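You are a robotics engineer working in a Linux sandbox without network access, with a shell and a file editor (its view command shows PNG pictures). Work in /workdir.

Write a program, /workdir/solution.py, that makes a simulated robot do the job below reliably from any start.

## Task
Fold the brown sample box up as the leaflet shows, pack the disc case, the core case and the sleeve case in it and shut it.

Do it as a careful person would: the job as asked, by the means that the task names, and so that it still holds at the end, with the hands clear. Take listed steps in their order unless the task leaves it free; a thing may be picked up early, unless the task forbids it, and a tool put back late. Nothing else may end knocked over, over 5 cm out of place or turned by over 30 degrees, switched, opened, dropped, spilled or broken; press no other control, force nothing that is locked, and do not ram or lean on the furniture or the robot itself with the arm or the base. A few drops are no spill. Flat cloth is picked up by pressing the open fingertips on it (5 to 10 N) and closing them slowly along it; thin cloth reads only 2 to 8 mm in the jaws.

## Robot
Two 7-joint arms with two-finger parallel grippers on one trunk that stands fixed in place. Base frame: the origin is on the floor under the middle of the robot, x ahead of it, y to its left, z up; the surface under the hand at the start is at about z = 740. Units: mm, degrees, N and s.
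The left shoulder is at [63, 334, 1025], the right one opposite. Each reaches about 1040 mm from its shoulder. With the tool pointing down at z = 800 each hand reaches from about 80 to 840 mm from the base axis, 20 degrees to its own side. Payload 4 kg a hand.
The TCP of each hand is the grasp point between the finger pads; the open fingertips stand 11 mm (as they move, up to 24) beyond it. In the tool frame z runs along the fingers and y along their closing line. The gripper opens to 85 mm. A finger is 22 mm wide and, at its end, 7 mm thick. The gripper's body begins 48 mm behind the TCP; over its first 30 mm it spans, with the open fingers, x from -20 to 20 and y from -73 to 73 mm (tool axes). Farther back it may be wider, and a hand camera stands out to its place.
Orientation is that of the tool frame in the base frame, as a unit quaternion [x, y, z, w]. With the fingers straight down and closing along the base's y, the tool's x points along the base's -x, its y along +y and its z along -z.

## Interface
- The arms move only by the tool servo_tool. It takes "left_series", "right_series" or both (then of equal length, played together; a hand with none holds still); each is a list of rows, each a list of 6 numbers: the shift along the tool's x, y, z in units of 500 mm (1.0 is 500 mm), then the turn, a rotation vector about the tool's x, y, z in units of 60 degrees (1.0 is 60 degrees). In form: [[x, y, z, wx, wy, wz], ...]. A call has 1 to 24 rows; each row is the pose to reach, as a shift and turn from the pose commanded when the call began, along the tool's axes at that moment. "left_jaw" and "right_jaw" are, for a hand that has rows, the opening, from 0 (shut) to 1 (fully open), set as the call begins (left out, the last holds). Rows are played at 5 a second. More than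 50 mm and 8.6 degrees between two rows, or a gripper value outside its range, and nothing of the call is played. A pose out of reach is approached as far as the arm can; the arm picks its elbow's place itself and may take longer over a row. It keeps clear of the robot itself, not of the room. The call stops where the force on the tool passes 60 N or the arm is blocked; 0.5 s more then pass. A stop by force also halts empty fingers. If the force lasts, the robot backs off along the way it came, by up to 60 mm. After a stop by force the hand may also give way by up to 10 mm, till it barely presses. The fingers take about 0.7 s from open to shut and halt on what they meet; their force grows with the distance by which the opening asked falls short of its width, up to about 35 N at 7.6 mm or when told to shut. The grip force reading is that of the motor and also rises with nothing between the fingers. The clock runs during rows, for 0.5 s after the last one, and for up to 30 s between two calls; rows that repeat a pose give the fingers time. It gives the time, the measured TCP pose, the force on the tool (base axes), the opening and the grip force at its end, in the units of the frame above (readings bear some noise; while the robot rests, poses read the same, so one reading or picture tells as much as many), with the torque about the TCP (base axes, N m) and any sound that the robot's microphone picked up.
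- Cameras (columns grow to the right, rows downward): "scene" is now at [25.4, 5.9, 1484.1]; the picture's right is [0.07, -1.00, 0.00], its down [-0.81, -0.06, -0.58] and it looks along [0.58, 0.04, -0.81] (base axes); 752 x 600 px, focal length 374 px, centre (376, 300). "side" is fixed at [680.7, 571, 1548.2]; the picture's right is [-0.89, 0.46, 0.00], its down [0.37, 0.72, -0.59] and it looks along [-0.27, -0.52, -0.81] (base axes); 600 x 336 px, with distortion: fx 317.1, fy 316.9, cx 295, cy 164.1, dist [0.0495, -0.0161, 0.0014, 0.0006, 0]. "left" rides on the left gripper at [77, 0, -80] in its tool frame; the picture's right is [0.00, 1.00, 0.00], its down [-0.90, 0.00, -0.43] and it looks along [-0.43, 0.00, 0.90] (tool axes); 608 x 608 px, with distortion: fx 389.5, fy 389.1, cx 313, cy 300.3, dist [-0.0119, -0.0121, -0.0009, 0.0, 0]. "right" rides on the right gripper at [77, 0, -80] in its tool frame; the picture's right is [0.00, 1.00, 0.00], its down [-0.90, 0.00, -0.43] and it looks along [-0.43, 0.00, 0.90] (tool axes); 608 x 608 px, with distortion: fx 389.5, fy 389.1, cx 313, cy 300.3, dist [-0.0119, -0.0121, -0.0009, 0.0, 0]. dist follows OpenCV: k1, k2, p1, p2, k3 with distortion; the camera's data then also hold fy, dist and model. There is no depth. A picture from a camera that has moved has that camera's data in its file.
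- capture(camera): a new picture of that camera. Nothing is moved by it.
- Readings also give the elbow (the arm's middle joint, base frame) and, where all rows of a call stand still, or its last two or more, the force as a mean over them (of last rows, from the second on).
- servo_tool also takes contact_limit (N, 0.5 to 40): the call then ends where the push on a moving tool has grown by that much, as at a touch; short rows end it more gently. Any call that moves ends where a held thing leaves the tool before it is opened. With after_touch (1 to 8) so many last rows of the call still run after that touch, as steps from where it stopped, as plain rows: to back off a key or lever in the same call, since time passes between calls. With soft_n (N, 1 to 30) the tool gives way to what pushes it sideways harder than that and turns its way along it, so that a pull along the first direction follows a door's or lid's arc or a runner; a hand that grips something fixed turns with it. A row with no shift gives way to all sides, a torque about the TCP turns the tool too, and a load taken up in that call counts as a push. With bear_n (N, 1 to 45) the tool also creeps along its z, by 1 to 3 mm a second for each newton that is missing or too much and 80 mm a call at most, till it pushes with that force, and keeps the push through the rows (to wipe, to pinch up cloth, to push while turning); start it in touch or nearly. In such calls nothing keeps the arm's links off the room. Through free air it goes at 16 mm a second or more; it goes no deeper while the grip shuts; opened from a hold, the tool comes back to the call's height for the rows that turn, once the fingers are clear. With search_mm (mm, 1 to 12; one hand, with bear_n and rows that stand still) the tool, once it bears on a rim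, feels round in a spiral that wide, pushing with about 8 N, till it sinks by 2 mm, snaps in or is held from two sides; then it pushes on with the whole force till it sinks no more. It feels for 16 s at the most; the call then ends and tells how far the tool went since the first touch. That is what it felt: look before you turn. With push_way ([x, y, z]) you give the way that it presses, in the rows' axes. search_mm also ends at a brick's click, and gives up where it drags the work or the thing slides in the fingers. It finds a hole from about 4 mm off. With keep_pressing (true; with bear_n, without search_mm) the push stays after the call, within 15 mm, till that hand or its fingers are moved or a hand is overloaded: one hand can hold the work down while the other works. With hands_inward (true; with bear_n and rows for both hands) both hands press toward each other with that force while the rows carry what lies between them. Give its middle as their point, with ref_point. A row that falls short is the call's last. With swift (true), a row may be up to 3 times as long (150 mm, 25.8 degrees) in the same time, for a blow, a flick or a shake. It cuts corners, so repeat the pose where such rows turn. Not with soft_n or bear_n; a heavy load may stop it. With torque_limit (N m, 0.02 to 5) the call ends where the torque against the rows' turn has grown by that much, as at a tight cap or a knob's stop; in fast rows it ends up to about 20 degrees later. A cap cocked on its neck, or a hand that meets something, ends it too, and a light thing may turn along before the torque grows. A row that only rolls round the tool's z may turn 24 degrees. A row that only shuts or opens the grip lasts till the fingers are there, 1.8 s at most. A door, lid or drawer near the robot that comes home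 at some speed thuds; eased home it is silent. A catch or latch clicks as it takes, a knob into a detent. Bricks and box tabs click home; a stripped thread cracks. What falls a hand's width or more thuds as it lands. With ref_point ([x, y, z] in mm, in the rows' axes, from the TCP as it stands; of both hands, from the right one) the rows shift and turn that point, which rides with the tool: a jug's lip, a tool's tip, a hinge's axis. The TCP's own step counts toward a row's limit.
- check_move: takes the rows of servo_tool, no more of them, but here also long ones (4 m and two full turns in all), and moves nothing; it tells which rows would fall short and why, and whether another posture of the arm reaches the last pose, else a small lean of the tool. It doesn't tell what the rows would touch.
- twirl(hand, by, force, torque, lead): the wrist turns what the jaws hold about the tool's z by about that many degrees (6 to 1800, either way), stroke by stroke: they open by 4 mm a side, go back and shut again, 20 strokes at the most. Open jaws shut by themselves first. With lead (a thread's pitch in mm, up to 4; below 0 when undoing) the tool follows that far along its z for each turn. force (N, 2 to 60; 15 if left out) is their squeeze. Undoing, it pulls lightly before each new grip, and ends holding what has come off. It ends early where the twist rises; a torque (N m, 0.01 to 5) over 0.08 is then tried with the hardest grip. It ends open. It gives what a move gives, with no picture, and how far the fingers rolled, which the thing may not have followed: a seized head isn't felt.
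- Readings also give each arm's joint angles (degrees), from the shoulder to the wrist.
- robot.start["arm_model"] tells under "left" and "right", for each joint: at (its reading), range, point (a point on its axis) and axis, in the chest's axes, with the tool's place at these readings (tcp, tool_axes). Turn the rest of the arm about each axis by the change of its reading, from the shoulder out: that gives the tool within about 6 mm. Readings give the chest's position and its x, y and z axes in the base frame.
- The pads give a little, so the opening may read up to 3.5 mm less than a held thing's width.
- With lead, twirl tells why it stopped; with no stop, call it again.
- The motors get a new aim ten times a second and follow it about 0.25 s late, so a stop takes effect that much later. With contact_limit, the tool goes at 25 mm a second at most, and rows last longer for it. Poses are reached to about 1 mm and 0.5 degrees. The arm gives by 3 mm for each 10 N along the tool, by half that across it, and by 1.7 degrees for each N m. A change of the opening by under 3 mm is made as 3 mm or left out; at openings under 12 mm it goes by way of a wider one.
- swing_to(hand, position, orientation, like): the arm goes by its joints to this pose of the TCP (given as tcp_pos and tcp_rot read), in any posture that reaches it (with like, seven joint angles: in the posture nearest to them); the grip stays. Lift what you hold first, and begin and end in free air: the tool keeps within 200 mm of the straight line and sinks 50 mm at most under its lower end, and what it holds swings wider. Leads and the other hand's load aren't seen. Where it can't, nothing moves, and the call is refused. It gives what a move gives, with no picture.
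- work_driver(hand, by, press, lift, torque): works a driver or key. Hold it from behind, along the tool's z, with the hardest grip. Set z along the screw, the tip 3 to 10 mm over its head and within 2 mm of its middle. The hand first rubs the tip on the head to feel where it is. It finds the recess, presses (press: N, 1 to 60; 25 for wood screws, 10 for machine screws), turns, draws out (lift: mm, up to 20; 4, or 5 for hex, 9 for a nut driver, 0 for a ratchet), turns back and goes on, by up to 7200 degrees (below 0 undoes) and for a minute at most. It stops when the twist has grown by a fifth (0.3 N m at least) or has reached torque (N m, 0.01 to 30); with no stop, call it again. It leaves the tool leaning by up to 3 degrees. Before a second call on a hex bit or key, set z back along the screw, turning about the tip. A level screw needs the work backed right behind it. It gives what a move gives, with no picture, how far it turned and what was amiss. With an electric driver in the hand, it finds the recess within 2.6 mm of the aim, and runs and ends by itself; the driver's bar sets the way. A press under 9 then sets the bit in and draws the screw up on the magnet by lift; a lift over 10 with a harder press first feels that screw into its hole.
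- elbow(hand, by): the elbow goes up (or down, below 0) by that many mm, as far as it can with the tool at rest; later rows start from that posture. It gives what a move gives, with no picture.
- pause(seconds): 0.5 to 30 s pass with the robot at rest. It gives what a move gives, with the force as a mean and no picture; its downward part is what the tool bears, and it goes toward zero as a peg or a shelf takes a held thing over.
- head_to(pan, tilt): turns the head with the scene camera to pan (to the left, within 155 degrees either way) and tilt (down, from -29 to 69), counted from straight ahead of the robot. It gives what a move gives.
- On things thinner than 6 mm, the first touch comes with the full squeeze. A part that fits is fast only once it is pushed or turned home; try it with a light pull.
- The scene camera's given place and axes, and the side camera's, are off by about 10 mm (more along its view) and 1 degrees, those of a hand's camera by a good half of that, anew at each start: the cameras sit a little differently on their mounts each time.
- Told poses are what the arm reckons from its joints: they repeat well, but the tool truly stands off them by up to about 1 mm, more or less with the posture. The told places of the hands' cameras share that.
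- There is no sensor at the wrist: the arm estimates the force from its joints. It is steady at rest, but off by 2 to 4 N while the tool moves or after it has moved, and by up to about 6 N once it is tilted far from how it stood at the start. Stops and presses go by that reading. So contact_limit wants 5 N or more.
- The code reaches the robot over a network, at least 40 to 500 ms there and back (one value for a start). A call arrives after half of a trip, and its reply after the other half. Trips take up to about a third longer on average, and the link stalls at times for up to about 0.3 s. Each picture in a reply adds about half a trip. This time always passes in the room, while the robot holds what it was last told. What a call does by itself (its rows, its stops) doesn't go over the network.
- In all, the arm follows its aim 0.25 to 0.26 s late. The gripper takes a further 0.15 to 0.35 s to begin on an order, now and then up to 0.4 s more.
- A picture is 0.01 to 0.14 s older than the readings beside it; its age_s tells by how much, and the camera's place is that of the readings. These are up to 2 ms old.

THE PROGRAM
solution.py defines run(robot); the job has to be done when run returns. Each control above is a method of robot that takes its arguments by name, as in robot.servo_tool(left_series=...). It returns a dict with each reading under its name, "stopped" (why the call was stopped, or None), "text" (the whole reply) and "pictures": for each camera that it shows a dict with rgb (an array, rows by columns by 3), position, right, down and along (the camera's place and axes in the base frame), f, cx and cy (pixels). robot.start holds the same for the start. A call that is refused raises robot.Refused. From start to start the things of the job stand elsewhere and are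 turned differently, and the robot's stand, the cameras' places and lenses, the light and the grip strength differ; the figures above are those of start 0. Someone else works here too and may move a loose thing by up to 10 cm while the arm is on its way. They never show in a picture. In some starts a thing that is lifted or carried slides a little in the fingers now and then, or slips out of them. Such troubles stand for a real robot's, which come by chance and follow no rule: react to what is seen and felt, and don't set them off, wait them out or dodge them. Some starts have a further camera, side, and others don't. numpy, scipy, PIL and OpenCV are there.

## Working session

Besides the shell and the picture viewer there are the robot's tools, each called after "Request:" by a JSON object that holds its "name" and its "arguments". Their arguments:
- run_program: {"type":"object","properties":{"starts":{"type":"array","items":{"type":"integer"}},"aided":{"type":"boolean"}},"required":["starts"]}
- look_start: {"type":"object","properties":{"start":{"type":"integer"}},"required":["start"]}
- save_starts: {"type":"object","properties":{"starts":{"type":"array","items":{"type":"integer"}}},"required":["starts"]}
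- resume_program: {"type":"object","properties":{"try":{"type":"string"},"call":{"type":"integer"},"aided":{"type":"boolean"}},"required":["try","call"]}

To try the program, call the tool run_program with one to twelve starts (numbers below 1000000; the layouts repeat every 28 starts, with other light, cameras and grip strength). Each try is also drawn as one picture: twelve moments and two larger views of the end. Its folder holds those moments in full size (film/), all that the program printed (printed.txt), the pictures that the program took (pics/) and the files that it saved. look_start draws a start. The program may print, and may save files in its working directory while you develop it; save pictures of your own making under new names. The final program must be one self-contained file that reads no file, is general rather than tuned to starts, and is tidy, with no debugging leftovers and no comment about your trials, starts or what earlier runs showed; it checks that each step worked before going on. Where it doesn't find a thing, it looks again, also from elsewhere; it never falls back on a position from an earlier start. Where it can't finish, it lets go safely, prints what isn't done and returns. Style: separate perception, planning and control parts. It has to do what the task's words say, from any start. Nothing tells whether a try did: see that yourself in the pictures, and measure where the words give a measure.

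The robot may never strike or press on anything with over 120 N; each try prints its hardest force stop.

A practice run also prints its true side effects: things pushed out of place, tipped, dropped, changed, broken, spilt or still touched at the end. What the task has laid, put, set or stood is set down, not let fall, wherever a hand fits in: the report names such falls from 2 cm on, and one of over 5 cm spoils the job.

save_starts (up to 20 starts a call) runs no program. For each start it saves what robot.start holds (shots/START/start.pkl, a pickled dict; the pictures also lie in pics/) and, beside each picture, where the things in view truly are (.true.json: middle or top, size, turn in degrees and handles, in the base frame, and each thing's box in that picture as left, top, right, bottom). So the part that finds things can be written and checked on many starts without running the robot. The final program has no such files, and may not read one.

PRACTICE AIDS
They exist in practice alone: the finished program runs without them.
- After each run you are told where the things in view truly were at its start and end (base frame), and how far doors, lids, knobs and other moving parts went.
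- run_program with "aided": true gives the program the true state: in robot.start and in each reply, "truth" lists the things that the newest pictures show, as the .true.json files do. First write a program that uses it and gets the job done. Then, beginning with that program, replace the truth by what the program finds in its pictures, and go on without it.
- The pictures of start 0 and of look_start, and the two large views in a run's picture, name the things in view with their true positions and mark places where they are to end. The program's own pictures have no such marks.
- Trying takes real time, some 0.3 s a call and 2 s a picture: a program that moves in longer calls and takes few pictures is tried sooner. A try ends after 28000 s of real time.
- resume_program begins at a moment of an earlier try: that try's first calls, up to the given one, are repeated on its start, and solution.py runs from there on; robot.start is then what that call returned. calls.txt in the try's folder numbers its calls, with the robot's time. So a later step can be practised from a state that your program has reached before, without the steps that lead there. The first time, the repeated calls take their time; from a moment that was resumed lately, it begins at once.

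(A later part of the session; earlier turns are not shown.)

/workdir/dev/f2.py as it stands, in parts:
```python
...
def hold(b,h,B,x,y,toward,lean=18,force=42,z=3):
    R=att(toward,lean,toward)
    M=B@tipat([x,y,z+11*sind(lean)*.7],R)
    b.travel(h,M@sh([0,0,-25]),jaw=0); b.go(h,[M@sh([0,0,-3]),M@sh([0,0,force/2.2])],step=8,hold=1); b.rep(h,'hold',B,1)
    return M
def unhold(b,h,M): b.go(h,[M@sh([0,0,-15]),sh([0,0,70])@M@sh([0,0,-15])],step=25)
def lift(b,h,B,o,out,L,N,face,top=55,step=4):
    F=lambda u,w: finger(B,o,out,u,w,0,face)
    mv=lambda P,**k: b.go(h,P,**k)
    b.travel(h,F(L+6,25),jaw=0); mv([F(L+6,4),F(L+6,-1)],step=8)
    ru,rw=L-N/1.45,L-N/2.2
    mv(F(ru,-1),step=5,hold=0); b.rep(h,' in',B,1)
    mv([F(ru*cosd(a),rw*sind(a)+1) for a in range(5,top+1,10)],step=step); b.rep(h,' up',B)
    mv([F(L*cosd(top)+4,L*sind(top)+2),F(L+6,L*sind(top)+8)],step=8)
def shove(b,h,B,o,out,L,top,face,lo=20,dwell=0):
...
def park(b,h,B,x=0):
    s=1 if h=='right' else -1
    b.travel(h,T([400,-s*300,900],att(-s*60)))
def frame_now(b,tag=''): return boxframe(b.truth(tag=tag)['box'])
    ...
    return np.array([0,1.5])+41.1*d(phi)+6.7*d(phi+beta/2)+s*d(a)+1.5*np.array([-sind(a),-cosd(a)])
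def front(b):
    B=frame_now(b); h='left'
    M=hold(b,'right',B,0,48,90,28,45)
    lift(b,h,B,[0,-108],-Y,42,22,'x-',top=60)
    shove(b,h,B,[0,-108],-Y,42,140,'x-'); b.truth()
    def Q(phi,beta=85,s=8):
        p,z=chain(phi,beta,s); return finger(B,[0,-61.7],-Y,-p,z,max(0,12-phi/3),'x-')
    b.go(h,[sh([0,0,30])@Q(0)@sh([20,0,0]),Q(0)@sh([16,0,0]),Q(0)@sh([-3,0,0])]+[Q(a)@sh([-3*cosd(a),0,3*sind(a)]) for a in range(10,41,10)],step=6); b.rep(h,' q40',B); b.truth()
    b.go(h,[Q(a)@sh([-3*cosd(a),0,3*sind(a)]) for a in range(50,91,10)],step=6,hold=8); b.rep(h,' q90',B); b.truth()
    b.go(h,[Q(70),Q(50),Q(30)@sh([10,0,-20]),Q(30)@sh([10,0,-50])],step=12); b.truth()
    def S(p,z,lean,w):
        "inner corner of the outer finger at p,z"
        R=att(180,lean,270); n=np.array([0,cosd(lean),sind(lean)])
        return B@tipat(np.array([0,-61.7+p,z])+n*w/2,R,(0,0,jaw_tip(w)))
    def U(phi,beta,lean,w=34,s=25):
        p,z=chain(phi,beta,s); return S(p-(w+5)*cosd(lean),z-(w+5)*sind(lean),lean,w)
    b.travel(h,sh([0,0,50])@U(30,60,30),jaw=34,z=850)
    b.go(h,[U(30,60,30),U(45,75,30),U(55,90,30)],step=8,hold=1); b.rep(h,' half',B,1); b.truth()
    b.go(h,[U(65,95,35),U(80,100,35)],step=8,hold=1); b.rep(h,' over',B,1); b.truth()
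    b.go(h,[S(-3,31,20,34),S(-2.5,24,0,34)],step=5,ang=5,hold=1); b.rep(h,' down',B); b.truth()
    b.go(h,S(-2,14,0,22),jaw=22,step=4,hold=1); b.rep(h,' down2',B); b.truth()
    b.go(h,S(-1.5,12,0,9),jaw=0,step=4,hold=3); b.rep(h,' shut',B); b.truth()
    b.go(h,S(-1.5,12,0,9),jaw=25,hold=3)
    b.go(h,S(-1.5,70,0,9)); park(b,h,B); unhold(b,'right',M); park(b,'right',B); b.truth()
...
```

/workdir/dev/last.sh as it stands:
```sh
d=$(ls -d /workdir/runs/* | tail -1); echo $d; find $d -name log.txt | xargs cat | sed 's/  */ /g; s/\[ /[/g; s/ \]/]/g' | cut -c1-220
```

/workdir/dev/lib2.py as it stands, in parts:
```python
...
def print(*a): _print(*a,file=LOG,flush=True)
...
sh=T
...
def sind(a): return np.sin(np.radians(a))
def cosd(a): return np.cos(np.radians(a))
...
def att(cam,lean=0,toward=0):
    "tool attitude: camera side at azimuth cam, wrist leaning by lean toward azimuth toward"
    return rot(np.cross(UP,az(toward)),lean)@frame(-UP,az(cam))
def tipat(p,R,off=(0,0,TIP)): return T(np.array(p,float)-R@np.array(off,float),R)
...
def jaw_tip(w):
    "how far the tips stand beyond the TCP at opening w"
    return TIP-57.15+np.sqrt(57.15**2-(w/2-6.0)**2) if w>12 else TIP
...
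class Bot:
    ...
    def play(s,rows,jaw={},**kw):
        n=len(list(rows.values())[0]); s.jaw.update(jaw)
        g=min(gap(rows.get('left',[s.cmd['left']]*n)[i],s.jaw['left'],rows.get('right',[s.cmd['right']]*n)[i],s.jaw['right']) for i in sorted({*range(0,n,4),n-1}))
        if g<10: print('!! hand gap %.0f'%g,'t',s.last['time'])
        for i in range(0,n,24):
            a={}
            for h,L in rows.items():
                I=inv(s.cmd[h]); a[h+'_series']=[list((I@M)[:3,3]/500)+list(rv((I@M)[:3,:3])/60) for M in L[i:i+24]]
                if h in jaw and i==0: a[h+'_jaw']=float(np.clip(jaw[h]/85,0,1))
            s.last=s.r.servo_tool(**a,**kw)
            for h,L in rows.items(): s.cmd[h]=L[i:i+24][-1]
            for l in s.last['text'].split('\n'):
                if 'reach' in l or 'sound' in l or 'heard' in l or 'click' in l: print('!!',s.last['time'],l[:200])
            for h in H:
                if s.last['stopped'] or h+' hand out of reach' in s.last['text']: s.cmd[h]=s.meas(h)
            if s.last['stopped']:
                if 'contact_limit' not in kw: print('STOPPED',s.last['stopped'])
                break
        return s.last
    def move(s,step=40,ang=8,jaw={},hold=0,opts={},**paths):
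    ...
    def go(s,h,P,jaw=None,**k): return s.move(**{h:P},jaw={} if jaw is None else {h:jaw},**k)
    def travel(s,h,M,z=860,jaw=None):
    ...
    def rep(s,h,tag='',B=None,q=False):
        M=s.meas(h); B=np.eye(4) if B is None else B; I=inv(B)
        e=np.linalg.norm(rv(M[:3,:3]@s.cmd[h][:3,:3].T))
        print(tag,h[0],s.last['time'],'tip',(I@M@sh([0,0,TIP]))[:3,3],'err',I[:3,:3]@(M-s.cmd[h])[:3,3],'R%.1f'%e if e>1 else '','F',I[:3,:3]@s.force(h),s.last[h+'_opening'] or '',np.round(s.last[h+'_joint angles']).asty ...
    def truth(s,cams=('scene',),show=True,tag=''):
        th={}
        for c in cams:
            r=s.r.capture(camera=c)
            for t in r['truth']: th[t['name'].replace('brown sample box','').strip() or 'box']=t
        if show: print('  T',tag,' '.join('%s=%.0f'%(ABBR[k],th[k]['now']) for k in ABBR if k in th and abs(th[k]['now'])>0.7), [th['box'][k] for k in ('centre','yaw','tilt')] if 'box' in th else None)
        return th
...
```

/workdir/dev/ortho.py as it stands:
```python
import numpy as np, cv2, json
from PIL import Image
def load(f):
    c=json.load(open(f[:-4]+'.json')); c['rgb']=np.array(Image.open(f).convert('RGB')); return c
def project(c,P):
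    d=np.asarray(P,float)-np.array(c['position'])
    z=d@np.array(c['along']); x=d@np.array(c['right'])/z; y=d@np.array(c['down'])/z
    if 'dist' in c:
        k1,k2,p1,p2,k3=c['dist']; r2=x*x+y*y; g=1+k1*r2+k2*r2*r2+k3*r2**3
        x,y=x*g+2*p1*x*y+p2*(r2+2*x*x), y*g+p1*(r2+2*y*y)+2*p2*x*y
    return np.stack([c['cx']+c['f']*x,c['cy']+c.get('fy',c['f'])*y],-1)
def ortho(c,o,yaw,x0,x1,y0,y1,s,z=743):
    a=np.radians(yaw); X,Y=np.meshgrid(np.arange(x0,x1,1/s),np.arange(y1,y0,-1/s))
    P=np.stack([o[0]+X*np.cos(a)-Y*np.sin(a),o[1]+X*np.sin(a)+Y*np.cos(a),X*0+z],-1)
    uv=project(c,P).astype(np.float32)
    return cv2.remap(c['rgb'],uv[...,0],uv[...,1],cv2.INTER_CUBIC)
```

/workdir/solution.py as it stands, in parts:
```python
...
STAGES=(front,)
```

```bash
/workdir/dev/last.sh
```

```text
/workdir/runs/021_start21
 T RS=80 RF=83 LF=81 [[449.0, 48.0, 741.0], 172.0, 0]
hold r 193.6 tip [-0.9 45.8 6.9] err [-0.6 7.3 18.3] F [5.2 19.2 43.9] [25 43 -2 116 -78 21 -50]
 in l 199.4 tip [1.5 -161.5 0.4] err [1.5 -15. 1.4] R1.7 F [0.3 -23.9 3.3] [25 40 10 110 -10 31 -91]
 up l 202.8 tip [0.5 -144.2 32.9] err [0.5 -9.5 5.7] F [3.7 -15.9 12.2] 
 top 140 l 210.6 tip [-0.7 -97.8 23.1] err [-0.6 -1.5 0.5] F [0.7 -4.9 1.2] 
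 T RS=80 LS=78 RF=83 LF=81 RB=82 LB=82 TOP=2 IN=68 BW=1 [[451.0, 51.0, 741.0], 173.0, 0]
 q40 l 218.9 tip [0.2 -99.7 40.1] err [0.3 -0.2 0.1] F [0.5 -3. -0.4] 
 T RS=80 LS=78 RF=83 LF=81 RB=82 LB=82 TOP=4 IN=100 BW=1 [[451.0, 52.0, 741.0], 173.0, 0]
 q90 l 224.0 tip [0. -60.2 46.2] err [0.1 0.2 -0.5] F [0.5 -2.4 -0.6] 
 T RS=80 LS=78 RF=83 LF=81 RB=82 LB=82 TOP=2 IN=68 BW=1 [[451.0, 52.0, 741.0], 173.0, 0]
 T RS=80 LS=78 RF=82 LF=81 RB=82 LB=82 TOP=2 IN=68 BW=1 [[451.0, 52.0, 741.0], 173.0, 0]
 half l 236.2 tip [0.4 -83.2 45.1] err [0.4 -0. -0.2] F [-0.1 -3.6 0.] 34.0 [-17 45 -32 110 -14 31 13]
 T RS=80 LS=78 RF=82 LF=81 RB=82 LB=82 FW=4 TOP=6 IN=107 BW=1 [[451.0, 53.0, 741.0], 173.0, 0]
 over l 238.8 tip [0.2 -57.1 34.5] err [0.3 -0. -0.5] F [-1.2 -4.9 1.3] 34.0 [-19 50 -36 110 -16 28 16]
 T RS=80 LS=78 RF=82 LF=81 RB=82 LB=82 FW=2 TOP=9 IN=138 BW=1 [[451.0, 53.0, 741.0], 173.0, 0]
 down l 241.9 tip [-0. -47.6 22.7] err [0. -0.5 -0.2] F [0.1 -0.5 -1.7] 34.0 
 T RS=80 LS=78 RF=82 LF=81 RB=82 LB=82 FW=1 TOP=2 IN=76 BW=1 [[451.0, 53.0, 741.0], 173.0, 0]
 down2 l 244.3 tip [0. -52.7 12.7] err [0. 0.2 -1.1] F [0.4 0.1 0.4] 22.0 
 T RS=80 LS=78 RF=82 LF=81 RB=82 LB=82 FW=1 TOP=2 IN=76 BW=1 [[451.0, 53.0, 741.0], 173.0, 0]
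 shut l 246.9 tip [-0. -59. 11.] err [-0. -0.2 -1.] F [0.2 0. 0.4] 
 T RS=80 LS=78 RF=82 LF=81 RB=82 LB=82 FW=1 TOP=2 IN=76 BW=1 [[451.0, 53.0, 741.0], 173.0, 0]
 T RS=80 RF=82 LF=81 FW=1 TOP=2 IN=76 [[452.0, 54.0, 741.0], 173.0, 0]
== front 259.2
```

```bash
cd /workdir
python3 - <<'EOF'
s=open('dev/f2.py').read()
a=s.index("def front(b)"); 
s=s[:a]+'''def ease(b,h,M,force=20): b.go(h,sh([0,0,-force/2.2*.6])@M@sh([0,0,force/2.2*.4]),step=8)
def front(b):
    B=frame_now(b); h='left'
    M=hold(b,'right',B,0,48,90,28,45)
    lift(b,h,B,[0,-108],-Y,42,22,'x-',top=60); ease(b,'right',M)
    shove(b,h,B,[0,-108],-Y,42,150,'x-',dwell=2); B=frame_now(b)
    def G(phi,lean,s=18):
        a=90+lean; d=np.array([-cosd(a),sind(a)]); k=np.array([0,1.5])+47.8*np.array([-cosd(phi),sind(phi)])+s*d
        return B@tipat([0,-61.7+k[0],k[1]],att(180,lean,90))
    b.travel(h,sh([0,0,35])@G(0,0),jaw=36,z=810); b.go(h,G(0,0),step=12); b.go(h,G(0,0),jaw=0,hold=3); b.rep(h,' pinch',B)
    b.go(h,[G(a,a/4) for a in range(10,81,10)],step=6,hold=5); b.rep(h,' raised',B,1); b.truth()
    b.go(h,[G(65,15),G(50,12)],step=10); b.go(h,G(50,12),jaw=38,hold=2); b.go(h,G(50,12)@sh([0,0,-35])); b.truth()
    print('== raised',b.last['time'])
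    def S(p,z,lean,w):
        "inner corner of the outer finger at p,z"
        R=att(180,lean,270); n=np.array([0,cosd(lean),sind(lean)])
        return B@tipat(np.array([0,-61.7+p,z])+n*w/2,R,(0,0,jaw_tip(w)))
    def W(phi,lean,s=30,w=38): return S(-s*cosd(phi)-1.5*sind(phi),1.5+s*sind(phi)-1.5*cosd(phi),lean,w)
    b.go(h,[S(-80,80,30,38),S(-75,30,56,38),W(55,56),W(70,54)],step=12,hold=1); b.rep(h,' half',B,1); b.truth()
    b.go(h,[W(88,38)],step=6,ang=5,hold=1); b.rep(h,' over',B,1); b.truth()
    b.go(h,[W(89,18,28),W(89,0,22)],step=5,ang=5,hold=1); b.rep(h,' down',B); b.truth()
    b.go(h,S(-2,14,0,22),jaw=22,step=4,hold=1); b.rep(h,' down2',B); b.truth()
    b.go(h,S(-1.5,12,0,9),jaw=0,step=4,hold=3); b.rep(h,' shut',B); b.truth()
    b.go(h,S(-1.5,12,0,9),jaw=25,hold=3)
    b.go(h,S(-1.5,70,0,9)); park(b,h,B); unhold(b,'right',M); park(b,'right',B); b.truth()
def run(robot):
    b=Bot(robot)
    for st in STAGES:
        st(b); print('==',st.__name__,b.last['time'])
'''
open('dev/f2.py','w').write(s)
EOF
(cat dev/lib2.py dev/f2.py; echo "STAGES=(front,)") > solution.py
```

```text
(no output)
```

Request:
{"name": "resume_program", "arguments": {"try": "020_start21", "call": 56, "aided": true}}

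```text
start 21: the program ran to its end; ended at 268 s after 38 calls; force stops 0; side effects: sam box front is still touched; sam box roll is still touched; sam box inner is still touched; picture: runs/022_start21/film.png
truly, at the start (base frame, mm): brown sample box middle [445.0, 47.0, 741.0], turned 173.0 degrees; disc case middle [332.0, 331.0, 750.0], turned -46.0 degrees; brown sample box inside top [445.0, 45.0, 743.0], turned 173.0 degrees; core case middle [461.0, 282.0, 750.0], turned -136.0 degrees; sleeve case middle [422.0, -301.0, 750.0], turned -139.0 degrees; brown sample box left lid wing middle [535.0, -128.0, 741.0], turned to 0.0 degrees (shut 90.0, open 0.0); brown sample box left back ear middle [556.0, -50.0, 741.0], turned to 0.0 degrees (shut 90.0, open 0.0); brown sample box lid middle [425.0, -111.0, 741.0], turned to -0.0 degrees (shut 90.0, open 0.0); brown sample box lid flap middle [415.0, -183.0, 741.0], turned to 0.0 degrees (shut 90.0, open 0.0); brown sample box back wall middle [435.0, -35.0, 741.0], turned to -0.0 degrees (shut 90.0, open 0.0); brown sample box inner wall middle [462.0, 175.0, 741.0], turned to 0.0 degrees (shut 90.0, open 0.0); brown sample box left side middle [566.0, 31.0, 741.0], turned to 0.0 degrees (shut 90.0, open 0.0); brown sample box wall top middle [459.0, 152.0, 741.0], turned to -0.0 degrees (shut 90.0, open 0.0); brown sample box front wall middle [456.0, 128.0, 741.0], turned to -0.0 degrees (shut 90.0, open 0.0); brown sample box left front ear middle [577.0, 114.0, 741.0], turned to -0.0 degrees (shut 90.0, open 0.0); brown sample box right lid wing middle [313.0, -99.0, 741.0], turned to 0.0 degrees (shut 90.0, open 0.0)
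truly, at the end (base frame, mm): brown sample box middle [424.0, 281.0, 821.0], turned -121.0 degrees; disc case middle [332.0, 331.0, 750.0], turned -46.0 degrees; brown sample box inside top [426.0, 280.0, 821.0], turned -121.0 degrees; core case middle [461.0, 282.0, 750.0], turned -136.0 degrees; sleeve case middle [422.0, -301.0, 750.0], turned -139.0 degrees; brown sample box inner wall middle [399.0, 296.0, 899.0], turned to 125.6 degrees (shut 90.0, open 0.0); brown sample box wall top middle [384.0, 305.0, 907.0], turned to -1.3 degrees (shut 90.0, open 0.0); brown sample box front wall middle [385.0, 305.0, 883.0], turned to 46.3 degrees (shut 90.0, open 0.0); brown sample box left front ear middle [443.0, 360.0, 871.0], turned to 104.7 degrees (shut 90.0, open 0.0); brown sample box right front ear middle [364.0, 228.0, 871.0], turned to 104.0 degrees (shut 90.0, open 0.0); brown sample box left side middle [488.0, 361.0, 836.0], turned to 89.8 degrees (shut 90.0, open 0.0); brown sample box right side middle [384.0, 187.0, 836.0], turned to 90.0 degrees (shut 90.0, open 0.0); brown sample box left back ear middle [515.0, 318.0, 794.0], turned to 80.9 degrees (shut 90.0, open 0.0); brown sample box back wall middle [479.0, 248.0, 771.0], turned to 20.1 degrees (shut 90.0, open 0.0); brown sample box right back ear middle [434.0, 184.0, 794.0], turned to 81.5 degrees (shut 90.0, open 0.0); brown sample box lid middle [543.0, 210.0, 754.0], turned to 13.6 degrees (shut 90.0, open 0.0)
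truly, parts that move: brown sample box left lid wing turns from 90 (shut) to 0 (open) degrees: 0 at the start, 0 to 0 on the way, -0 at the end; brown sample box left back ear turns from 90 (shut) to 0 (open) degrees: 0 at the start, 0 to 81.6 on the way, 80.9 at the end; brown sample box lid turns from 90 (shut) to 0 (open) degrees: -0 at the start, -0.1 to 13.6 on the way, 13.6 at the end; brown sample box lid flap turns from 90 (shut) to 0 (open) degrees: 0 at the start, 0 to 0 on the way, 0 at the end; brown sample box back wall turns from 90 (shut) to 0 (open) degrees: -0 at the start, -0 to 20.1 on the way, 20.1 at the end; brown sample box inner wall turns from 90 (shut) to 0 (open) degrees: 0 at the start, 0 to 142 on the way, 125.6 at the end; brown sample box left side turns from 90 (shut) to 0 (open) degrees: 0 at the start, 0 to 89.8 on the way, 89.8 at the end; brown sample box wall top turns from 90 (shut) to 0 (open) degrees: -0 at the start, -1.3 to 11.9 on the way, -1.3 at the end
```

```bash
/workdir/dev/last.sh | sed 's/RB=82 LB=82 //'
```

```text
/workdir/runs/022_start21
 T RS=80 RF=83 LF=81 [[449.0, 48.0, 741.0], 172.0, 0]
hold r 193.6 tip [-0.9 45.8 6.8] err [-0.6 7.3 18.3] F [5.8 18. 43.7] [25 43 -2 116 -78 21 -50]
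 in l 199.5 tip [1. -161.1 0.4] err [1. -14.7 1.4] R1.7 F [1.7 -23.8 2.9] [25 40 10 110 -10 31 -91]
 up l 202.8 tip [0.4 -143.8 32.8] err [0.5 -9.1 5.6] F [4.1 -16.4 12.4] 
 top 150 l 215.0 tip [-0.5 -94.1 19.2] err [-0.4 -1.1 0.9] F [-1.1 -4.8 2.8] 
 T RS=80 LS=78 RF=83 LF=81 TOP=3 IN=80 [[450.0, 50.0, 741.0], 173.0, 0]
 pinch l 226.7 tip [-0.2 -109.3 19.4] err [-0.2 0.3 -0.1] F [1.5 -1.2 -1.3] 3.2 
 raised l 231.8 tip [0. -66.6 65.9] err [0.1 -2.5 0.3] F [0.2 -4.8 -2.5] 3.2 [39 42 -2 92 22 60 -48]
 T RS=80 LS=78 RF=86 LF=86 FW=75 IN=35 BW=1 [[450.0, 50.0, 743.0], 173.0, 1]
 T RS=80 LS=78 RF=83 LF=81 RB=82 LB=81 FW=38 IN=59 [[450.0, 50.0, 741.0], 173.0, 0]
== raised 238.3
 half l 243.5 tip [0.6 -61.6 43.2] err [0.6 -0.6 -0.4] F [0.3 -5.4 -2.3] 38.4 [-37 66 -48 108 -18 32 30]
 T RS=80 LS=78 RF=83 LF=83 RB=82 LB=81 FW=65 TOP=4 IN=87 [[450.0, 50.0, 742.0], 173.0, 0]
 over l 246.0 tip [0.5 -49.7 40.6] err [0.5 -1.3 -1.3] F [0.3 -6.3 -0.7] 38.4 [-22 52 -39 111 -18 27 18]
 T RS=80 LS=78 RF=88 LF=88 RB=82 LB=81 FW=82 TOP=4 IN=87 [[450.0, 50.0, 741.0], 173.0, 0]
 down l 249.5 tip [0.7 -45.1 22.1] err [0.7 -0.5 0.1] F [1.2 -2.6 2.] 38.8 
 T RS=81 LS=81 RF=89 LF=89 RB=82 LB=81 FW=87 TOP=5 IN=106 [[450.0, 50.0, 741.0], 173.0, 0]
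 down2 l 252.0 tip [0.4 -46.3 19.9] err [0.5 6.3 6.1] F [3.4 5.9 12.] 37.6 
 T RS=81 LS=81 RF=89 LF=89 RB=82 LB=81 FW=87 TOP=1 IN=114 [[450.0, 50.0, 741.0], 173.0, 0]
 shut l 254.6 tip [0.2 -46.5 15.7] err [0.4 12. 3.7] F [2.6 14.5 6.3] 35.9 
 T RS=83 LS=83 RF=89 LF=89 RB=82 LB=81 FW=88 TOP=1 IN=121 [[450.0, 50.0, 741.0], 173.0, 0]
 T RS=90 LS=90 RF=104 LF=105 RB=82 LB=81 FW=46 TOP=-1 IN=126 BW=20 LID=14 [[424.0, 281.0, 821.0], -121.0, 43]
== front 267.6
```

```bash
cd /workdir; grep -n " 23[6-9]\.[0-9] s" runs/022_start21/calls.txt
python3 - <<'EOF'
s=open('dev/f2.py').read()
a=s.index("    print('== raised'"); e=s.index("def run(robot)")
s=s[:a]+'''def lock(b):
    B=frame_now(b); h='left'
    def S(p,z,lean,w):
        "inner corner of the outer finger at p,z"
        R=att(180,lean,270); n=np.array([0,cosd(lean),sind(lean)])
        return B@tipat(np.array([0,-61.7+p,z])+n*w/2,R,(0,0,jaw_tip(w)))
    def W(phi,lean,s=35,w=25): return S(-s*cosd(phi)-1.5*sind(phi),1.5+s*sind(phi)-1.5*cosd(phi),lean,w)
    b.go(h,[S(-80,85,30,25),S(-75,35,56,25),W(50,56),W(66,54)],step=12,hold=1,jaw=25); b.rep(h,' half',B,1); b.truth()
    b.go(h,[W(88,32)],step=6,ang=5,hold=1); b.rep(h,' over',B,1); b.truth()
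    b.go(h,[W(90,15),W(90,0,30)],step=5,ang=5,hold=1); b.rep(h,' down',B); b.truth()
    b.go(h,S(-1.5,20,0,25),step=4,hold=1); b.rep(h,' down2',B); b.truth()
    b.go(h,S(-1.5,11,0,25),step=4,hold=1); b.rep(h,' down3',B); b.truth()
    b.go(h,S(-1.5,11,0,9),jaw=0,step=4,hold=3); b.rep(h,' shut',B); b.truth(); print(b.last['text'][-200:])
    b.go(h,S(-1.5,11,0,9),jaw=50,hold=3); b.truth()
    b.go(h,S(-1.5,80,0,9)); park(b,h,B); b.go('right',sh([0,0,90])@b.cmd['right']); park(b,'right',B); b.truth()
'''+s[e:]
open('dev/f2.py','w').write(s)
EOF
(cat dev/lib2.py dev/f2.py; echo "STAGES=(lock,)") > solution.py
```

```text
76:76 236.4 s servo_tool
77:77 238.3 s servo_tool
78:78 238.7 s capture
```

Request:
{"name": "resume_program", "arguments": {"try": "022_start21", "call": 77, "aided": true}}

```text
start 21: the program ran to its end; ended at 273 s after 20 calls; force stops 0; side effects: none; picture: runs/023_start21/film.png
truly, at the start (base frame, mm): brown sample box middle [445.0, 47.0, 741.0], turned 173.0 degrees; disc case middle [332.0, 331.0, 750.0], turned -46.0 degrees; brown sample box inside top [445.0, 45.0, 743.0], turned 173.0 degrees; core case middle [461.0, 282.0, 750.0], turned -136.0 degrees; sleeve case middle [422.0, -301.0, 750.0], turned -139.0 degrees; brown sample box left lid wing middle [535.0, -128.0, 741.0], turned to 0.0 degrees (shut 90.0, open 0.0); brown sample box left back ear middle [556.0, -50.0, 741.0], turned to 0.0 degrees (shut 90.0, open 0.0); brown sample box lid middle [425.0, -111.0, 741.0], turned to -0.0 degrees (shut 90.0, open 0.0); brown sample box lid flap middle [415.0, -183.0, 741.0], turned to 0.0 degrees (shut 90.0, open 0.0); brown sample box back wall middle [435.0, -35.0, 741.0], turned to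 -0.0 degrees (shut 90.0, open 0.0); brown sample box inner wall middle [462.0, 175.0, 741.0], turned to 0.0 degrees (shut 90.0, open 0.0); brown sample box left side middle [566.0, 31.0, 741.0], turned to 0.0 degrees (shut 90.0, open 0.0); brown sample box wall top middle [459.0, 152.0, 741.0], turned to -0.0 degrees (shut 90.0, open 0.0); brown sample box front wall middle [456.0, 128.0, 741.0], turned to -0.0 degrees (shut 90.0, open 0.0); brown sample box left front ear middle [577.0, 114.0, 741.0], turned to -0.0 degrees (shut 90.0, open 0.0); brown sample box right lid wing middle [313.0, -99.0, 741.0], turned to 0.0 degrees (shut 90.0, open 0.0)
truly, at the end (base frame, mm): brown sample box middle [450.0, 50.0, 742.0], turned 173.0 degrees; disc case middle [332.0, 331.0, 750.0], turned -46.0 degrees; brown sample box inside top [450.0, 48.0, 743.0], turned 173.0 degrees; core case middle [461.0, 282.0, 750.0], turned -136.0 degrees; sleeve case middle [422.0, -301.0, 750.0], turned -139.0 degrees; brown sample box lid flap middle [421.0, -180.0, 742.0], turned to -0.0 degrees (shut 90.0, open 0.0); brown sample box wall top middle [461.0, 136.0, 777.0], turned to 27.5 degrees (shut 90.0, open 0.0); brown sample box inner wall middle [459.0, 119.0, 789.0], turned to 76.2 degrees (shut 90.0, open 0.0); brown sample box right front ear middle [381.0, 120.0, 763.0], turned to 84.4 degrees (shut 90.0, open 0.0); brown sample box front wall middle [460.0, 123.0, 758.0], turned to 52.2 degrees (shut 90.0, open 0.0); brown sample box lid middle [430.0, -108.0, 742.0], turned to -0.2 degrees (shut 90.0, open 0.0); brown sample box right lid wing middle [318.0, -97.0, 742.0], turned to -0.0 degrees (shut 90.0, open 0.0); brown sample box left lid wing middle [541.0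, -125.0, 742.0], turned to -0.0 degrees (shut 90.0, open 0.0); brown sample box left front ear middle [535.0, 100.0, 764.0], turned to 83.2 degrees (shut 90.0, open 0.0); brown sample box right side middle [348.0, 63.0, 762.0], turned to 86.6 degrees (shut 90.0, open 0.0); brown sample box back wall middle [440.0, -32.0, 742.0], turned to 0.1 degrees (shut 90.0, open 0.0)
truly, parts that move: brown sample box left lid wing turns from 90 (shut) to 0 (open) degrees: 0 at the start, 0 to 0 on the way, -0 at the end; brown sample box left back ear turns from 90 (shut) to 0 (open) degrees: 0 at the start, 0 to 81.6 on the way, 81.4 at the end; brown sample box lid turns from 90 (shut) to 0 (open) degrees: -0 at the start, -0.2 to -0 on the way, -0.2 at the end; brown sample box lid flap turns from 90 (shut) to 0 (open) degrees: 0 at the start, 0 to 0 on the way, -0 at the end; brown sample box back wall turns from 90 (shut) to 0 (open) degrees: -0 at the start, -0 to 1.2 on the way, 0.1 at the end; brown sample box inner wall turns from 90 (shut) to 0 (open) degrees: 0 at the start, 0 to 142 on the way, 76.2 at the end; brown sample box left side turns from 90 (shut) to 0 (open) degrees: 0 at the start, 0 to 87.1 on the way, 85.1 at the end; brown sample box wall top turns from 90 (shut) to 0 (open) degrees: -0 at the start, -0 to 54.1 on the way, 27.5 at the end
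```

```bash
/workdir/dev/last.sh | sed 's/RB=8. LB=8. //'
```

```text
/workdir/runs/023_start21
 T RS=80 LS=78 RF=83 LF=81 FW=38 IN=59 [[450.0, 50.0, 741.0], 173.0, 0]
 half l 243.5 tip [-0. -70.9 42.6] err [0.1 -1.1 0.] F [-0.1 -4.7 -2.5] 25.6 [-37 66 -47 108 -18 34 31]
 T RS=80 LS=78 RF=83 LF=82 FW=61 TOP=4 IN=92 [[450.0, 50.0, 742.0], 173.0, 0]
 over l 246.2 tip [0.1 -55. 42.4] err [0. -1.2 -0.2] F [-0.3 -4.9 -2.3] 25.6 [-16 46 -34 110 -17 28 13]
 T RS=80 LS=78 RF=88 LF=88 FW=83 TOP=5 IN=94 [[450.0, 50.0, 742.0], 173.0, 0]
 down l 249.6 tip [0.2 -49.9 35.8] err [0.4 0.9 4.7] F [1.9 -1.9 8.7] 25.6 
 T RS=81 LS=81 RF=91 LF=91 FW=91 TOP=9 IN=112 [[450.0, 50.0, 741.0], 173.0, 0]
 down2 l 251.9 tip [-0.7 -49.5 30.3] err [-0.6 1.2 10.7] F [4.7 -2.7 20.6] 26.8 
 T RS=82 LS=82 RF=91 LF=91 FW=91 TOP=16 IN=115 [[450.0, 50.0, 741.0], 173.0, 0]
 down3 l 254.8 tip [-2.3 -49.7 19.6] err [-2.2 1. 9.] F [1.8 -3.2 17.1] 26.4 
 T RS=84 LS=84 RF=91 LF=91 FW=90 TOP=27 IN=118 [[450.0, 50.0, 741.0], 173.0, 0]
 shut l 258.1 tip [-2.3 -57.3 14.4] err [-2.1 1.5 3.4] F [-1.6 -0.5 4.] 10.8 
 T RS=87 LS=87 RF=90 LF=90 FW=91 TOP=54 IN=123 [[450.0, 50.0, 741.0], 173.0, 0]
joints allow a turn about the tool's z of: [250.0, -210.0]
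chest position: [-0.4, 0.0, 1024.9]
chest axes: [[1.0, 0.0, 0.0003], [0.0, 1.0, 0.0001], [-0.0003, -0.0001, 1.0]]
head pan, tilt: [2.3, 60.6]
 T RS=87 LS=87 RF=89 LF=89 FW=85 TOP=36 IN=102 [[450.0, 50.0, 741.0], 173.0, 0]
 T RS=87 RF=84 LF=83 FW=52 TOP=28 IN=76 [[450.0, 50.0, 742.0], 173.0, 0]
== lock 271.8
```

```bash
cd /workdir; python3 - <<'EOF'
s=open('dev/f2.py').read()
s=s.replace("return B@tipat(np.array([0,-61.7+p,z])+n*w/2,R,(0,0,jaw_tip(w)))","return B@tipat(np.array([-35,-61.7+p,z])+n*w/2,R,(0,0,jaw_tip(w)))")
a=s.index("    b.go(h,[S(-80,85,30,25)"); e=s.index("def run(robot)")
s=s[:a]+'''    b.go(h,[S(-80,85,30,25),S(-75,35,56,25),W(50,56),W(66,54)],step=12,jaw=25)
    b.go(h,[W(88,32),W(90,15),W(90,0,30),S(-1.5,8,0,25)],step=5,ang=5,hold=1); b.rep(h,' down3',B); b.truth()
    b.go(h,S(-1.5,11,0,13),jaw=13,step=4,hold=3); b.rep(h,' 13',B); b.truth()
    Pr=lambda z: B@tipat([60,-57.5,z],att(0,12,0))
    b.go('right',sh([0,0,65])@b.cmd['right']); b.travel('right',Pr(58),z=790)
    for z in (40,33,27):
        b.go('right',Pr(z),step=4,hold=1); b.rep('right',' press',B,1); b.truth()
    b.go(h,S(-1.5,11,0,9),jaw=0,step=4,hold=3); b.rep(h,' shut',B); b.truth(); print(b.last['text'].split('\\n')[:3])
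    b.go('right',Pr(75)); b.truth()
    b.go(h,S(-1.5,11,0,9),jaw=50,hold=3); b.truth()
    b.go(h,S(-1.5,80,0,9)); park(b,h,B); park(b,'right',B); b.truth()
'''+s[e:]
open('dev/f2.py','w').write(s)
EOF
(cat dev/lib2.py dev/f2.py; echo "STAGES=(lock,)") > solution.py
```

```text
(no output)
```

Request:
{"name": "resume_program", "arguments": {"try": "022_start21", "call": 77, "aided": true}}

```text
start 21: the program ran to its end; ended at 292 s after 26 calls; force stops 0; side effects: none; picture: runs/024_start21/film.png
truly, at the start (base frame, mm): brown sample box middle [445.0, 47.0, 741.0], turned 173.0 degrees; disc case middle [332.0, 331.0, 750.0], turned -46.0 degrees; brown sample box inside top [445.0, 45.0, 743.0], turned 173.0 degrees; core case middle [461.0, 282.0, 750.0], turned -136.0 degrees; sleeve case middle [422.0, -301.0, 750.0], turned -139.0 degrees; brown sample box left lid wing middle [535.0, -128.0, 741.0], turned to 0.0 degrees (shut 90.0, open 0.0); brown sample box left back ear middle [556.0, -50.0, 741.0], turned to 0.0 degrees (shut 90.0, open 0.0); brown sample box lid middle [425.0, -111.0, 741.0], turned to -0.0 degrees (shut 90.0, open 0.0); brown sample box lid flap middle [415.0, -183.0, 741.0], turned to 0.0 degrees (shut 90.0, open 0.0); brown sample box back wall middle [435.0, -35.0, 741.0], turned to -0.0 degrees (shut 90.0, open 0.0); brown sample box inner wall middle [462.0, 175.0, 741.0], turned to 0.0 degrees (shut 90.0, open 0.0); brown sample box left side middle [566.0, 31.0, 741.0], turned to 0.0 degrees (shut 90.0, open 0.0); brown sample box wall top middle [459.0, 152.0, 741.0], turned to -0.0 degrees (shut 90.0, open 0.0); brown sample box front wall middle [456.0, 128.0, 741.0], turned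 to -0.0 degrees (shut 90.0, open 0.0); brown sample box left front ear middle [577.0, 114.0, 741.0], turned to -0.0 degrees (shut 90.0, open 0.0); brown sample box right lid wing middle [313.0, -99.0, 741.0], turned to 0.0 degrees (shut 90.0, open 0.0)
truly, at the end (base frame, mm): brown sample box middle [451.0, 47.0, 742.0], turned 172.0 degrees; disc case middle [332.0, 331.0, 750.0], turned -46.0 degrees; brown sample box inside top [451.0, 45.0, 743.0], turned 172.0 degrees; core case middle [461.0, 282.0, 750.0], turned -136.0 degrees; sleeve case middle [422.0, -301.0, 750.0], turned -139.0 degrees; brown sample box lid flap middle [421.0, -183.0, 742.0], turned to 0.0 degrees (shut 90.0, open 0.0); brown sample box wall top middle [462.0, 133.0, 778.0], turned to 32.7 degrees (shut 90.0, open 0.0); brown sample box inner wall middle [460.0, 114.0, 787.0], turned to 76.0 degrees (shut 90.0, open 0.0); brown sample box right front ear middle [382.0, 117.0, 763.0], turned to 84.3 degrees (shut 90.0, open 0.0); brown sample box front wall middle [461.0, 120.0, 758.0], turned to 52.3 degrees (shut 90.0, open 0.0); brown sample box lid middle [430.0, -111.0, 742.0], turned to 0.2 degrees (shut 90.0, open 0.0); brown sample box right lid wing middle [319.0, -99.0, 742.0], turned to 0.7 degrees (shut 90.0, open 0.0); brown sample box left lid wing middle [541.0, -129.0, 742.0], turned to 0.0 degrees (shut 90.0, open 0.0); brown sample box left front ear middle [536.0, 97.0, 764.0], turned to 83.2 degrees (shut 90.0, open 0.0); brown sample box right side middle [349.0, 60.0, 762.0], turned to 86.5 degrees (shut 90.0, open 0.0); brown sample box back wall middle [440.0, -35.0, 741.0], turned to -0.0 degrees (shut 90.0, open 0.0)
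truly, parts that move: brown sample box left lid wing turns from 90 (shut) to 0 (open) degrees: 0 at the start, 0 to 0 on the way, 0 at the end; brown sample box left back ear turns from 90 (shut) to 0 (open) degrees: 0 at the start, 0 to 81.4 on the way, 81.2 at the end; brown sample box lid turns from 90 (shut) to 0 (open) degrees: -0 at the start, -0.1 to 0.2 on the way, 0.2 at the end; brown sample box lid flap turns from 90 (shut) to 0 (open) degrees: 0 at the start, 0 to 0 on the way, 0 at the end; brown sample box back wall turns from 90 (shut) to 0 (open) degrees: -0 at the start, -0.8 to 0.6 on the way, -0 at the end; brown sample box inner wall turns from 90 (shut) to 0 (open) degrees: 0 at the start, 0 to 122.8 on the way, 76 at the end; brown sample box left side turns from 90 (shut) to 0 (open) degrees: 0 at the start, 0 to 87.5 on the way, 85 at the end; brown sample box wall top turns from 90 (shut) to 0 (open) degrees: -0 at the start, -0 to 59.6 on the way, 32.7 at the end
```

```bash
/workdir/dev/last.sh | sed 's/RB=8. LB=8. //'
```

```text
/workdir/runs/024_start21
 T RS=80 LS=78 RF=83 LF=81 FW=38 IN=59 [[450.0, 50.0, 741.0], 173.0, 0]
 down3 l 248.2 tip [-35.2 -49. 29.] err [-0.1 1.6 21.4] F [11.4 -4.9 38.2] 27.9 
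 T RS=83 LS=83 RF=91 LF=91 FW=91 TOP=21 IN=114 [[450.0, 50.0, 741.0], 173.0, 0]
 13 l 250.8 tip [-37.4 -52.5 20.] err [-2.1 4.1 9.] F [0.7 2.1 15.1] 19.9 
 T RS=86 LS=86 RF=90 LF=90 FW=90 TOP=38 IN=122 [[450.0, 50.0, 741.0], 173.0, 0]
!! hand gap 1 t 252.7
STOPPED stopped in row 20 (left hand): the held thing left the tool; the commanded pose is now the measured one
!! hand gap 6 t 263.4
 press r 265.1 tip [60.9 -57.9 48.9] err [0.8 -0.4 8.9] F [3.3 5.2 15.2] [47 47 -22 87 36 50 87]
 T RS=87 LS=87 RF=90 LF=90 FW=90 TOP=51 IN=121 [[451.0, 50.0, 743.0], 173.0, 2]
!! hand gap 2 t 265.1
 press r 267.2 tip [60.5 -59.2 48.4] err [0.5 -1.6 15.4] F [5.1 7.4 26.8] [46 47 -22 87 36 49 87]
 T RS=87 LS=87 RF=90 LF=90 FW=90 TOP=53 IN=121 [[451.0, 50.0, 744.0], 173.0, 3]
!! hand gap 2 t 267.2
 press r 269.3 tip [60.5 -60.7 48.] err [0.5 -3. 21.] F [5.2 8.4 34.4] [46 47 -22 87 37 49 87]
 T RS=87 LS=87 RF=90 LF=90 FW=90 TOP=55 IN=120 [[451.0, 51.0, 746.0], 173.0, 4]
!! hand gap 2 t 269.3
 shut l 271.7 tip [-35.3 -59.8 9.2] err [-0.4 -1.2 -1.8] F [-3.4 -2.5 -1.7] 9.7 
 T RS=88 LS=88 RF=90 LF=90 FW=91 TOP=59 IN=120 BW=-1 [[451.0, 51.0, 743.0], 173.0, 2]
['time: 271.7', 'left_tcp_pos: [492.4, 105.1, 772.9]', 'left_tcp_rot: [0.998, -0.062, -0.001, 0.002]']
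 T RS=88 LS=88 RF=90 LF=90 FW=91 TOP=60 IN=120 [[451.0, 50.0, 743.0], 173.0, 0]
 T RS=87 LS=85 RF=85 LF=84 FW=56 TOP=33 IN=76 [[451.0, 48.0, 742.0], 173.0, 0]
!! hand gap 3 t 276.9
!! hand gap 5 t 279.0
 T RS=86 RF=84 LF=83 FW=52 TOP=33 IN=76 [[451.0, 47.0, 742.0], 172.0, 0]
== lock 291.4
```

```bash
cd /workdir; python3 - <<'EOF'
import sys,glob,json; sys.path.insert(0,'dev')
from ortho import *
t=[x for v in json.load(open('shots/16/pics/000_scene.true.json')).values() if isinstance(v,list) for x in v if x['name']=='brown sample box'][0]
print(t)
best=[]
for f in sorted(glob.glob('runs/004_start16/pics/*_right.png')):
    c=load(f); a=np.radians(t['yaw']); P=np.array([t['centre'][0]+56*np.cos(a)+55*np.sin(a),t['centre'][1]+56*np.sin(a)-55*np.cos(a),743])
    for s in (1,-1):
        P=np.array([t['centre'][0]+s*56*np.cos(a)+55*np.sin(a),t['centre'][1]+s*56*np.sin(a)-55*np.cos(a),743])
        uv=project(c,P); d=np.linalg.norm(P-c['position'])
        if (uv>30).all() and (uv<580).all() and (P-c['position'])@c['along']>0: best.append((d,f,s,uv))
best.sort(key=lambda x:x[0]); print(best[:4])
ims=[ortho(load(f),t['centre'],t['yaw'],s*56-55,s*56+55,-165,-35,5) for d,f,s,uv in best[:2]]
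Image.fromarray(np.hstack(ims)).save('/tmp/m.png')
EOF
```

```text
{'name': 'brown sample box', 'centre': [382.0, -20.0, 741.0], 'size': [203.0, 123.0, 3.0], 'yaw': 164.0, 'tilt': 0, 'foot_top_z': [740.0, 743.0], 'box': [343, 274, 423, 370]}
[(np.float64(251.23305114542705), 'runs/004_start16/pics/031_right.png', 1, array([298.26297195, 320.60439797])), (np.float64(252.96925117516687), 'runs/004_start16/pics/033_right.png', -1, array([245.96820275, 302.52979901])), (np.float64(262.1643742489726), 'runs/004_start16/pics/026_right.png', 1, array([416.70995913, 245.15931867])), (np.float64(262.4752055201007), 'runs/004_start16/pics/026_right.png', -1, array([369.10742368, 412.33175832]))]
```

View /tmp/m.png

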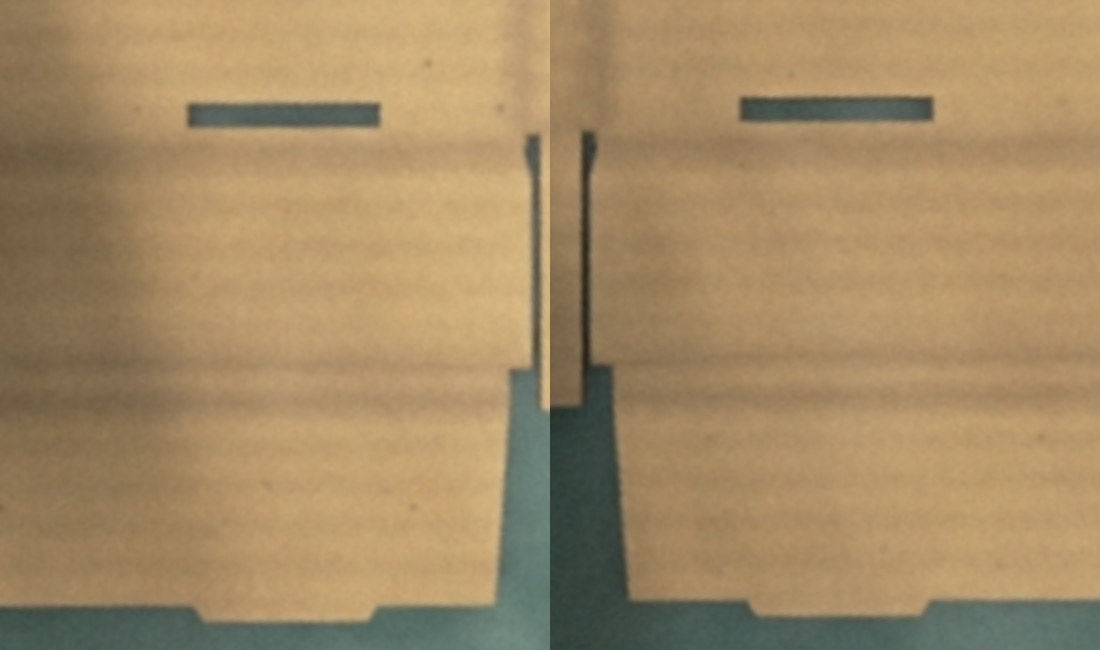

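```bash
cd /workdir
python3 - <<'EOF'
s=open('dev/f2.py').read()
a=s.index("    b.go(h,[W(88,32),W(90,15)"); e=s.index("def run(robot)")
s=s[:a]+'''    b.go(h,[W(88,32),W(90,15),W(90,0,30),S(-1.5,16,0,25)],step=4,ang=5,hold=1); b.rep(h,' down3',B)
    b.go(h,S(-1.5,9,0,10),jaw=0,step=4,hold=4); b.rep(h,' shut',B); b.truth()
    b.go(h,S(-1.5,9,0,14),jaw=14,step=4,hold=2); b.rep(h,' 14',B); b.truth()
    Pr=lambda z,y=-55: B@tipat([72,y,z],att(90,20,350))
    b.go('right',[sh([0,0,30])@b.cmd['right'],Pr(70,10),Pr(58)]); print('== above',b.last['time'])
    b.go('right',[Pr(50),Pr(29,-51)],step=4,hold=1); b.rep('right',' press',B,1); b.truth()
    for d in (3,6,9,12):
        b.go(h,S(-1.5-d,9,0,14),step=1.5,hold=1); b.rep(h,' out',B); b.rep('right','   ',B); b.truth()
    b.go(h,S(-1.5,9,0,10),jaw=0,step=4,hold=3); b.rep(h,' shut',B); b.truth()
    b.go('right',Pr(75)); b.truth()
    b.go(h,S(-1.5,11,0,9),jaw=50,hold=3); b.truth()
    b.go('right',Pr(120,100)); b.go(h,S(-1.5,80,0,9)); park(b,h,B); park(b,'right',B); b.truth()
'''+s[e:]
open('dev/f2.py','w').write(s)
s=open('dev/lib2.py').read()
s=s.replace("if 'reach' in l or 'sound' in l or 'heard' in l or 'click' in l:","if not l.startswith(('time','left_','right_','chest','head','joints')):")
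open('dev/lib2.py','w').write(s)
EOF
(cat dev/lib2.py dev/f2.py; echo "STAGES=(lock,)") > solution.py
```

```text
(no output)
```

Request:
{"name": "resume_program", "arguments": {"try": "022_start21", "call": 77, "aided": true}}

```text
start 21: the program ran to its end; ended at 288 s after 29 calls; force stops 0; side effects: none; picture: runs/025_start21/film.png
truly, at the start (base frame, mm): brown sample box middle [445.0, 47.0, 741.0], turned 173.0 degrees; disc case middle [332.0, 331.0, 750.0], turned -46.0 degrees; brown sample box inside top [445.0, 45.0, 743.0], turned 173.0 degrees; core case middle [461.0, 282.0, 750.0], turned -136.0 degrees; sleeve case middle [422.0, -301.0, 750.0], turned -139.0 degrees; brown sample box left lid wing middle [535.0, -128.0, 741.0], turned to 0.0 degrees (shut 90.0, open 0.0); brown sample box left back ear middle [556.0, -50.0, 741.0], turned to 0.0 degrees (shut 90.0, open 0.0); brown sample box lid middle [425.0, -111.0, 741.0], turned to -0.0 degrees (shut 90.0, open 0.0); brown sample box lid flap middle [415.0, -183.0, 741.0], turned to 0.0 degrees (shut 90.0, open 0.0); brown sample box back wall middle [435.0, -35.0, 741.0], turned to -0.0 degrees (shut 90.0, open 0.0); brown sample box inner wall middle [462.0, 175.0, 741.0], turned to 0.0 degrees (shut 90.0, open 0.0); brown sample box left side middle [566.0, 31.0, 741.0], turned to 0.0 degrees (shut 90.0, open 0.0); brown sample box wall top middle [459.0, 152.0, 741.0], turned to -0.0 degrees (shut 90.0, open 0.0); brown sample box front wall middle [456.0, 128.0, 741.0], turned to -0.0 degrees (shut 90.0, open 0.0); brown sample box left front ear middle [577.0, 114.0, 741.0], turned to -0.0 degrees (shut 90.0, open 0.0); brown sample box right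 lid wing middle [313.0, -99.0, 741.0], turned to 0.0 degrees (shut 90.0, open 0.0)
truly, at the end (base frame, mm): brown sample box middle [452.0, 47.0, 742.0], turned 173.0 degrees; disc case middle [332.0, 331.0, 750.0], turned -46.0 degrees; brown sample box inside top [452.0, 45.0, 743.0], turned 173.0 degrees; core case middle [461.0, 282.0, 750.0], turned -136.0 degrees; sleeve case middle [422.0, -301.0, 750.0], turned -139.0 degrees; brown sample box lid flap middle [423.0, -183.0, 742.0], turned to 0.0 degrees (shut 90.0, open 0.0); brown sample box wall top middle [463.0, 133.0, 777.0], turned to 33.9 degrees (shut 90.0, open 0.0); brown sample box inner wall middle [460.0, 115.0, 787.0], turned to 76.0 degrees (shut 90.0, open 0.0); brown sample box right front ear middle [383.0, 117.0, 763.0], turned to 84.3 degrees (shut 90.0, open 0.0); brown sample box front wall middle [461.0, 121.0, 758.0], turned to 52.3 degrees (shut 90.0, open 0.0); brown sample box lid middle [432.0, -111.0, 742.0], turned to 0.2 degrees (shut 90.0, open 0.0); brown sample box right lid wing middle [320.0, -99.0, 742.0], turned to 0.1 degrees (shut 90.0, open 0.0); brown sample box left lid wing middle [543.0, -128.0, 742.0], turned to 0.0 degrees (shut 90.0, open 0.0); brown sample box left front ear middle [537.0, 98.0, 764.0], turned to 83.1 degrees (shut 90.0, open 0.0); brown sample box right side middle [350.0, 60.0, 762.0], turned to 86.4 degrees (shut 90.0, open 0.0); brown sample box back wall middle [441.0, -34.0, 741.0], turned to -0.0 degrees (shut 90.0, open 0.0)
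truly, parts that move: brown sample box left lid wing turns from 90 (shut) to 0 (open) degrees: 0 at the start, 0 to 0 on the way, 0 at the end; brown sample box left back ear turns from 90 (shut) to 0 (open) degrees: 0 at the start, 0 to 81.4 on the way, 81.3 at the end; brown sample box lid turns from 90 (shut) to 0 (open) degrees: -0 at the start, -0.1 to 0.2 on the way, 0.2 at the end; brown sample box lid flap turns from 90 (shut) to 0 (open) degrees: 0 at the start, 0 to 0 on the way, 0 at the end; brown sample box back wall turns from 90 (shut) to 0 (open) degrees: -0 at the start, -0.1 to 0.6 on the way, -0 at the end; brown sample box inner wall turns from 90 (shut) to 0 (open) degrees: 0 at the start, 0 to 124.4 on the way, 76 at the end; brown sample box left side turns from 90 (shut) to 0 (open) degrees: 0 at the start, 0 to 87.8 on the way, 84.9 at the end; brown sample box wall top turns from 90 (shut) to 0 (open) degrees: -0 at the start, -0 to 62 on the way, 33.9 at the end
```

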